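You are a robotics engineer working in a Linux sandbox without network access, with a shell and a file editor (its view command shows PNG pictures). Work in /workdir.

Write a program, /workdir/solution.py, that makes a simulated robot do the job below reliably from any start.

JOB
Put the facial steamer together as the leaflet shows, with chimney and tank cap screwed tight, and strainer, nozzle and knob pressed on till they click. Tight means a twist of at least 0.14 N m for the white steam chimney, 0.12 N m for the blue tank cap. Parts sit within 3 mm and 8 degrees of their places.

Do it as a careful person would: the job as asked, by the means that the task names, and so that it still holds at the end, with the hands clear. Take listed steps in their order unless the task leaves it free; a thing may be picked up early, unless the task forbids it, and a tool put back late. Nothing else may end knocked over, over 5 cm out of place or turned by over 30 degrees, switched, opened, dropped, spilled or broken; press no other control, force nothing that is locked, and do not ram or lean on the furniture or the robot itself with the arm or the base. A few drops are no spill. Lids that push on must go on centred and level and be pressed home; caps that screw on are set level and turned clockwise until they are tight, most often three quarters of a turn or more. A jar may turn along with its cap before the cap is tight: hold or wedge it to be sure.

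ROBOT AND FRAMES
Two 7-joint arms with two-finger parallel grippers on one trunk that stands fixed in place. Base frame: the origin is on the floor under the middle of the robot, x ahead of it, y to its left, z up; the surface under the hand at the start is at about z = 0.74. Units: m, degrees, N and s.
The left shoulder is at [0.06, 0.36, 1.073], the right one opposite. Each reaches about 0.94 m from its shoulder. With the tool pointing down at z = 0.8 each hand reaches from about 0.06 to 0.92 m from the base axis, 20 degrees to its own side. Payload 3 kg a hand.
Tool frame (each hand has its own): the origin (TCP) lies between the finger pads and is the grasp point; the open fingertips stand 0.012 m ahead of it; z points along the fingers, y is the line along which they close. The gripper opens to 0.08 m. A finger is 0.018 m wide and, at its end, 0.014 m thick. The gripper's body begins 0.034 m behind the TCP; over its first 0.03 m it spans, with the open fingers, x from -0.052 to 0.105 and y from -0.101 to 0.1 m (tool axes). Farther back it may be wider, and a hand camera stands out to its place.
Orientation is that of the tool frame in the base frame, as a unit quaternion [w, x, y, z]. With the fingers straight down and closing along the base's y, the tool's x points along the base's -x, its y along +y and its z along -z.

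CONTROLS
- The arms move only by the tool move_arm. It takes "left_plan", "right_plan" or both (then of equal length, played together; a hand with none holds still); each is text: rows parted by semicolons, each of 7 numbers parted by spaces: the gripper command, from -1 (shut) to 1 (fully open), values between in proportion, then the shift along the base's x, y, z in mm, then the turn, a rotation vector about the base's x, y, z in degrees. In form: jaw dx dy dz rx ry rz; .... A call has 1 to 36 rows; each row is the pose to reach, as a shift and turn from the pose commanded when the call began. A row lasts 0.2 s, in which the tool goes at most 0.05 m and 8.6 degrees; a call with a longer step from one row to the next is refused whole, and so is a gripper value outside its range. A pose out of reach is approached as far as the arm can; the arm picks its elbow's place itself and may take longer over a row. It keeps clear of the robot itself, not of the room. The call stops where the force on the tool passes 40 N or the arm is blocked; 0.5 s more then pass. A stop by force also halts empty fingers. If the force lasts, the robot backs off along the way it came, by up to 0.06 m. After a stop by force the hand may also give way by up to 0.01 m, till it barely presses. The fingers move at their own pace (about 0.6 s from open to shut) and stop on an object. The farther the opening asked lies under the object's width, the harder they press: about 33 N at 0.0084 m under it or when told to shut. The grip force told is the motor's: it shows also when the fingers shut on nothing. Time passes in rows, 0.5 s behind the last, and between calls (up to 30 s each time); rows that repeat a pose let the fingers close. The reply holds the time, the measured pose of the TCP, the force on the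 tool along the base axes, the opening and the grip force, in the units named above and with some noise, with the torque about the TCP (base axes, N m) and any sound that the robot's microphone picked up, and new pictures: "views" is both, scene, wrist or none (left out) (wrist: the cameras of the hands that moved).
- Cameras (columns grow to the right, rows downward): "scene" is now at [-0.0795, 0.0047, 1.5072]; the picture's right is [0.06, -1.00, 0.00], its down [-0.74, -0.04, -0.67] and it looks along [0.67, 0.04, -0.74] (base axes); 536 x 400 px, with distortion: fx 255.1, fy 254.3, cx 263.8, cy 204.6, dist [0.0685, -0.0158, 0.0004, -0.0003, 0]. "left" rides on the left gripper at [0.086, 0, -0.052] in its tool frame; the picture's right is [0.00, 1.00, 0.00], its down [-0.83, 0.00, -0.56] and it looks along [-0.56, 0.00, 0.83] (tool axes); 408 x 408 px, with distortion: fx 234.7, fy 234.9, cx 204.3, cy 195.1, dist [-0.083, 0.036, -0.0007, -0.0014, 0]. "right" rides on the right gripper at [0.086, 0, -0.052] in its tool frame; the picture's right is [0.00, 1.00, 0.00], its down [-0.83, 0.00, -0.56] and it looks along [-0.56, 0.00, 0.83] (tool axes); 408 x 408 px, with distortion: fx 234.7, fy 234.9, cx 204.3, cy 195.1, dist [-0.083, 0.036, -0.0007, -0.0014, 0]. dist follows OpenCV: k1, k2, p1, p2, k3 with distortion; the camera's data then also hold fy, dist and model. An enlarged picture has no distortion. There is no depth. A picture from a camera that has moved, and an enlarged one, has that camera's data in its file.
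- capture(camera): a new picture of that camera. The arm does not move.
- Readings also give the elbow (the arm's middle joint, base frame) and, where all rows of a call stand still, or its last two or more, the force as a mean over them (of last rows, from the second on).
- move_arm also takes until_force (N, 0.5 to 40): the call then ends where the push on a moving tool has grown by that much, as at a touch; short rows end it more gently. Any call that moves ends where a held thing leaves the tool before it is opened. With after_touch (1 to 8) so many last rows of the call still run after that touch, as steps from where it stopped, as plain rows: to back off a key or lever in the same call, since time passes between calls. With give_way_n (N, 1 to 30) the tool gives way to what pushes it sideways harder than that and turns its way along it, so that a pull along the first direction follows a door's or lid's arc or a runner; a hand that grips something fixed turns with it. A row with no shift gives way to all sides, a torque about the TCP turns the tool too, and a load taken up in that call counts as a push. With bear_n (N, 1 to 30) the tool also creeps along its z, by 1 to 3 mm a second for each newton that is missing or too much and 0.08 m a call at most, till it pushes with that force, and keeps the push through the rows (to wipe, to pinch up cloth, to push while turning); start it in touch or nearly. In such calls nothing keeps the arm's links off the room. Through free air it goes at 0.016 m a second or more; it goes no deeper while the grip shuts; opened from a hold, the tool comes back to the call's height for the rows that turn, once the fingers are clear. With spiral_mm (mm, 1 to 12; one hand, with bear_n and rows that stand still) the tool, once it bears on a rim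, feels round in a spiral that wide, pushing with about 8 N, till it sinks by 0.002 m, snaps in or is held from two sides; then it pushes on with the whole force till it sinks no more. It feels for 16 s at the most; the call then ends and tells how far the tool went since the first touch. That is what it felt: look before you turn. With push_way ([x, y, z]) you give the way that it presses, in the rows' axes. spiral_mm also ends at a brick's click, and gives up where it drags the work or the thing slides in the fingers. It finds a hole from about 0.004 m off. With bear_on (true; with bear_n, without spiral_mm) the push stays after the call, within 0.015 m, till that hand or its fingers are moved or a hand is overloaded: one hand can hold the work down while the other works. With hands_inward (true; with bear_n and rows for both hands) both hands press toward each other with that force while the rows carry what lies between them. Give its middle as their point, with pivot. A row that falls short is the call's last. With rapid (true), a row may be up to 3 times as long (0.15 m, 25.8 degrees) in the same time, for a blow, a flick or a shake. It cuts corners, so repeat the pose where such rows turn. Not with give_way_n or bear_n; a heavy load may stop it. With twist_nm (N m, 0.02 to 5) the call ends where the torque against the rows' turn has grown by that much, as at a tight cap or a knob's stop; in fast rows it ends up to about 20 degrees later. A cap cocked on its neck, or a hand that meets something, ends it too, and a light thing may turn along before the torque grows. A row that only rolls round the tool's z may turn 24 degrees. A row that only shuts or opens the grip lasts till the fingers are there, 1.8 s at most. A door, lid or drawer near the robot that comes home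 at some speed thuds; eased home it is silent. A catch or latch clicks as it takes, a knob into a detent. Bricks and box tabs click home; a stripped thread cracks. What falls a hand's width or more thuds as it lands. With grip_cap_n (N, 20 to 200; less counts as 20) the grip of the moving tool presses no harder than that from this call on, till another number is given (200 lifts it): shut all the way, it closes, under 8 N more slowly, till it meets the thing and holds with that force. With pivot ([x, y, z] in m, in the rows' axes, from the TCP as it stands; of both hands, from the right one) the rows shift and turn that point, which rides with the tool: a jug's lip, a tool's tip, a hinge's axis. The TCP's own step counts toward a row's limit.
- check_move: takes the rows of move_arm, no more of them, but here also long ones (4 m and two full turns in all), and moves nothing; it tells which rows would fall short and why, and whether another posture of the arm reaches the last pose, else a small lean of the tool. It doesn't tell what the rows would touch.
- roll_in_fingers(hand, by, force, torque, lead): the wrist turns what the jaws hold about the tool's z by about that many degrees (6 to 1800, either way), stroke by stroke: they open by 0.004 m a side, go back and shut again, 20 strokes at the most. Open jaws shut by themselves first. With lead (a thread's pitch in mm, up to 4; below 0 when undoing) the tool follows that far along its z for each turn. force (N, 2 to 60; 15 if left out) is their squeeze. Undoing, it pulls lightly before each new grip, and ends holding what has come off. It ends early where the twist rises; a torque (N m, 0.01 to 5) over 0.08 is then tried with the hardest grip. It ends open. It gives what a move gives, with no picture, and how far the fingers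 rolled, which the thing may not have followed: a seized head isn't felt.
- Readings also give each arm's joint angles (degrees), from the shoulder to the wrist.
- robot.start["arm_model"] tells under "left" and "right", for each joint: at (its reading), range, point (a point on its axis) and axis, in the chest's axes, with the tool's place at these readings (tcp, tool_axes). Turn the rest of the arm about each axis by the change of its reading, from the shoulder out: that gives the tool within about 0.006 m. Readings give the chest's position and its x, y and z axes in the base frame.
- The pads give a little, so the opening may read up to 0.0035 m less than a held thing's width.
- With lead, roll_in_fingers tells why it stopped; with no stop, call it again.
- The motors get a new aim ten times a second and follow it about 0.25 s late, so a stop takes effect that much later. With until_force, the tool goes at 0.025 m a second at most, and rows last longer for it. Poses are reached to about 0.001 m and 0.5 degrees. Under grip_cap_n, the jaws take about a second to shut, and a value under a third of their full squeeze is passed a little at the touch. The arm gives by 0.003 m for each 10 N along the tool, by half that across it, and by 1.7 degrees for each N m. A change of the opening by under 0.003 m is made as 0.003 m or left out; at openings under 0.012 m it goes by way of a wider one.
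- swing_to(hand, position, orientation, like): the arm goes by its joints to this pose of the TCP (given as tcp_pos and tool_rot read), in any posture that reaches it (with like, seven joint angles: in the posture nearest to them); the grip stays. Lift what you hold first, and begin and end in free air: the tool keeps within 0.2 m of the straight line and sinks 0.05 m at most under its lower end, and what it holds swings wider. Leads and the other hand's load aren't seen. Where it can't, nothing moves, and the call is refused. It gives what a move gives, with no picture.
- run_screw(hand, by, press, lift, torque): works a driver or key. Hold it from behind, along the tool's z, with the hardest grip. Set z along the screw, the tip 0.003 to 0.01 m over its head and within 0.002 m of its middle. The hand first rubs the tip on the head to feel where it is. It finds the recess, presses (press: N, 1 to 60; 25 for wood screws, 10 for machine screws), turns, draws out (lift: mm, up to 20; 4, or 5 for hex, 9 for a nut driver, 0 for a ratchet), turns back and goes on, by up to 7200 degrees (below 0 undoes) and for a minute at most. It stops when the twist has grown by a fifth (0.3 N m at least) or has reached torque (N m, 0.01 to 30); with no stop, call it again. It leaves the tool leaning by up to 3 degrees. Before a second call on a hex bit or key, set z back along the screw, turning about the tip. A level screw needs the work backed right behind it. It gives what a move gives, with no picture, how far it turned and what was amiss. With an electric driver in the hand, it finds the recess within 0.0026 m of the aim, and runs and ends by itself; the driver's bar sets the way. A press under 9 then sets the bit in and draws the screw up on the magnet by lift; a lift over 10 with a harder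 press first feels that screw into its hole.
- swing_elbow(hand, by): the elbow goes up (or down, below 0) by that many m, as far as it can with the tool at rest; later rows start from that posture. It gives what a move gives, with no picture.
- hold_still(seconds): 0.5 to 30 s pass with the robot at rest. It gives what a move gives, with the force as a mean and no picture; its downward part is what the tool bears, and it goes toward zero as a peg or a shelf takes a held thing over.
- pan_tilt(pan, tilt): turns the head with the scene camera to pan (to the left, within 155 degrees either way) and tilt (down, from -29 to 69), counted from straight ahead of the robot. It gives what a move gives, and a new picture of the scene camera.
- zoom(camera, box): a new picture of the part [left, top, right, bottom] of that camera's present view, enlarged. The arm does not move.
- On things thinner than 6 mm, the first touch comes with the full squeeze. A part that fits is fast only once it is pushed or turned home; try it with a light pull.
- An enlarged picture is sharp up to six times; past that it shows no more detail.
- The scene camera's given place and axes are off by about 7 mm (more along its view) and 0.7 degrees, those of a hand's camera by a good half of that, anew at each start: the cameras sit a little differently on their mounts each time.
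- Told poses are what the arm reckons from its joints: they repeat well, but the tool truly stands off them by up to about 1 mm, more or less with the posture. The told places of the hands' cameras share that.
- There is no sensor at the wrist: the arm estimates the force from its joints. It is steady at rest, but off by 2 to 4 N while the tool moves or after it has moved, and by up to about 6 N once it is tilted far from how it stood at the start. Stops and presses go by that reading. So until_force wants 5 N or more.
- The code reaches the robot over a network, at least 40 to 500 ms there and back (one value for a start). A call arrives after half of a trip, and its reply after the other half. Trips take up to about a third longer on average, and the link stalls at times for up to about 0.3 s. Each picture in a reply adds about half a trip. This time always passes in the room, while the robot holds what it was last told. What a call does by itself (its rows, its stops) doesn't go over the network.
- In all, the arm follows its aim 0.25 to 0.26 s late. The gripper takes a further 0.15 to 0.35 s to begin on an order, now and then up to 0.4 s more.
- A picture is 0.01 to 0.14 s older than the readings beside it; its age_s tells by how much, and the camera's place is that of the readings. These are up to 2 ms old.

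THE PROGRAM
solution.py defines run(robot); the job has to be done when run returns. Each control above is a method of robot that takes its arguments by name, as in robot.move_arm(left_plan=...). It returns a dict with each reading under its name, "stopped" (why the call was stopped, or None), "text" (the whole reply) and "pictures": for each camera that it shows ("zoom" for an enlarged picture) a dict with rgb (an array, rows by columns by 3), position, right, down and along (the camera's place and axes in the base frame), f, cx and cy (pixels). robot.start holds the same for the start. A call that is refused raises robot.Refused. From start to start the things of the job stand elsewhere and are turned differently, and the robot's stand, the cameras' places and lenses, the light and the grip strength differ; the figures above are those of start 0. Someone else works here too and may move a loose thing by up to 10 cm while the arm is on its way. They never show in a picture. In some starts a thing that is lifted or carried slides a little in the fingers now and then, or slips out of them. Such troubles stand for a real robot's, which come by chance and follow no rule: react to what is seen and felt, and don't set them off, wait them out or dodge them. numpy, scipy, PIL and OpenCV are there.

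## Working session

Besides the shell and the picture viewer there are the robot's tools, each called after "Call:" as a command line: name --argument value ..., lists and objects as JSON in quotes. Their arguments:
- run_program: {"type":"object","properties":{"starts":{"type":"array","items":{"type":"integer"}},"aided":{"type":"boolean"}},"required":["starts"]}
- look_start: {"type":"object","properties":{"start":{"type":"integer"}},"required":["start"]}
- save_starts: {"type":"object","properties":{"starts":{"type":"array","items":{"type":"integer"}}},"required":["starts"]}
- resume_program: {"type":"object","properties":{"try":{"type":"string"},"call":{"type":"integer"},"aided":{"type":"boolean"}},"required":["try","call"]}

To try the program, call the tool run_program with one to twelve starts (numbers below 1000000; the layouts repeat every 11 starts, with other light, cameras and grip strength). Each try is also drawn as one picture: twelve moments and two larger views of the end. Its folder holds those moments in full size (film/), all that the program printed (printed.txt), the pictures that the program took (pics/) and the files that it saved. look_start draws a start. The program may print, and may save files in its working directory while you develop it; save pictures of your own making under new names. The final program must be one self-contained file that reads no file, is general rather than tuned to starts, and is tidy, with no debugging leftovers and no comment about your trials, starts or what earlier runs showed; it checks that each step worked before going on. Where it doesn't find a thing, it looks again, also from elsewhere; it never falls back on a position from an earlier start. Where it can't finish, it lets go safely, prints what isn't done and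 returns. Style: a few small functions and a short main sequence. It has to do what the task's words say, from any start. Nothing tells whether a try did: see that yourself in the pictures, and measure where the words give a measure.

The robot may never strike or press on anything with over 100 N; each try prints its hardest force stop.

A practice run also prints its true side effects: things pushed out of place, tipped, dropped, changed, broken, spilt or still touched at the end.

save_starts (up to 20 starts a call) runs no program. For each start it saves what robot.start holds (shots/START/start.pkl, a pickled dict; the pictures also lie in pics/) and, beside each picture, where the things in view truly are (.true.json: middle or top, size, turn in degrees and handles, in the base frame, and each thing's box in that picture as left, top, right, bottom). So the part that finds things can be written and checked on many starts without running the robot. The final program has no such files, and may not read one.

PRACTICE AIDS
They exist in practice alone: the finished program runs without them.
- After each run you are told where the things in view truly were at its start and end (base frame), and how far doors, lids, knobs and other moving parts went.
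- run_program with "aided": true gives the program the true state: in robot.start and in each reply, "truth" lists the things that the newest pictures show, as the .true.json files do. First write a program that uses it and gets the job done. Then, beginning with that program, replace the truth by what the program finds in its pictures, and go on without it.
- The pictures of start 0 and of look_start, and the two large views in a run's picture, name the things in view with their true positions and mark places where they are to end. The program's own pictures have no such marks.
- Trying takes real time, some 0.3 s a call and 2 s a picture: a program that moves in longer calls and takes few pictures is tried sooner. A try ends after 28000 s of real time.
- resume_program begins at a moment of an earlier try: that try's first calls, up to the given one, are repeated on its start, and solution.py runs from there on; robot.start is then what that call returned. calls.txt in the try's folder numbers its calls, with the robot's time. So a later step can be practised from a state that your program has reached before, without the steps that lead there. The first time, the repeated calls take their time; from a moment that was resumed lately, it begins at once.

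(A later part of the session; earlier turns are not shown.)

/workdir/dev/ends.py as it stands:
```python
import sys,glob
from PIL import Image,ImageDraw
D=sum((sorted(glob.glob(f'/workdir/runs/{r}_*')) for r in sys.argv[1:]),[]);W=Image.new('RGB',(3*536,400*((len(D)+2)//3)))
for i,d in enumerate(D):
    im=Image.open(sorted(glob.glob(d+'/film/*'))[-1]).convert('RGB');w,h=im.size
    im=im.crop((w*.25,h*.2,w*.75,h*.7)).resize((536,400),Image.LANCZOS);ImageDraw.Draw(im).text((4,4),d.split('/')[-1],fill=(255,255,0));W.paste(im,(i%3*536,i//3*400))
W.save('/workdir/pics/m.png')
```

```bash
cd /workdir && md5sum solution.py old/final_2325.py && python3 -m py_compile solution.py && wc -l solution.py && python3 dev/ends.py 024 && ls -la pics/m.png
```

```text
f2778ab6a2978c0cdaee7cedaa2e6205  solution.py
f2778ab6a2978c0cdaee7cedaa2e6205  old/final_2325.py
1542 solution.py
-rw-r--r-- 1 agent agent 592375 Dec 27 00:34 pics/m.png
```

View /workdir/pics/m.png

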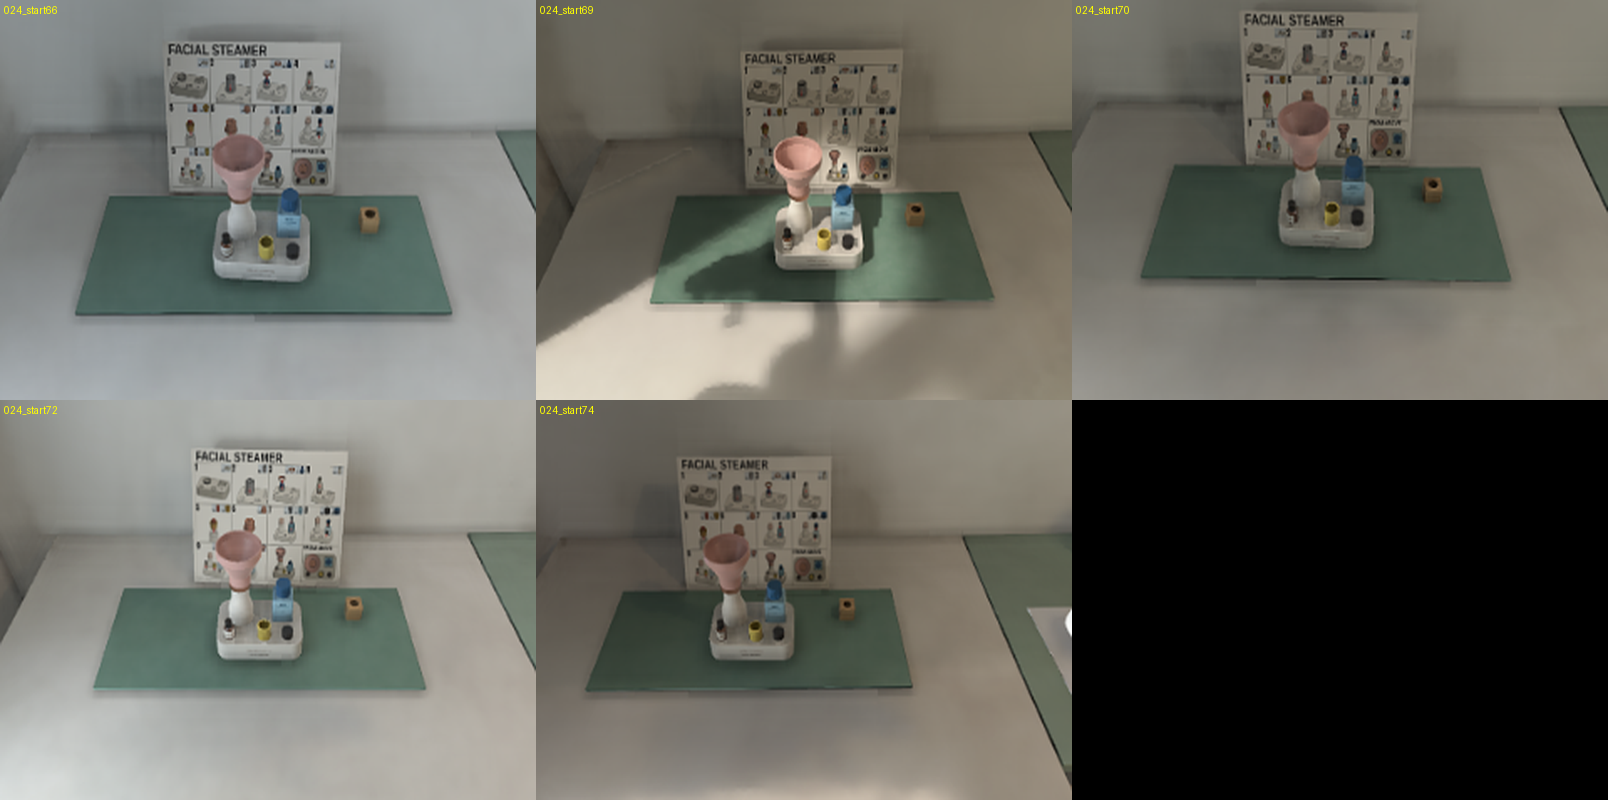

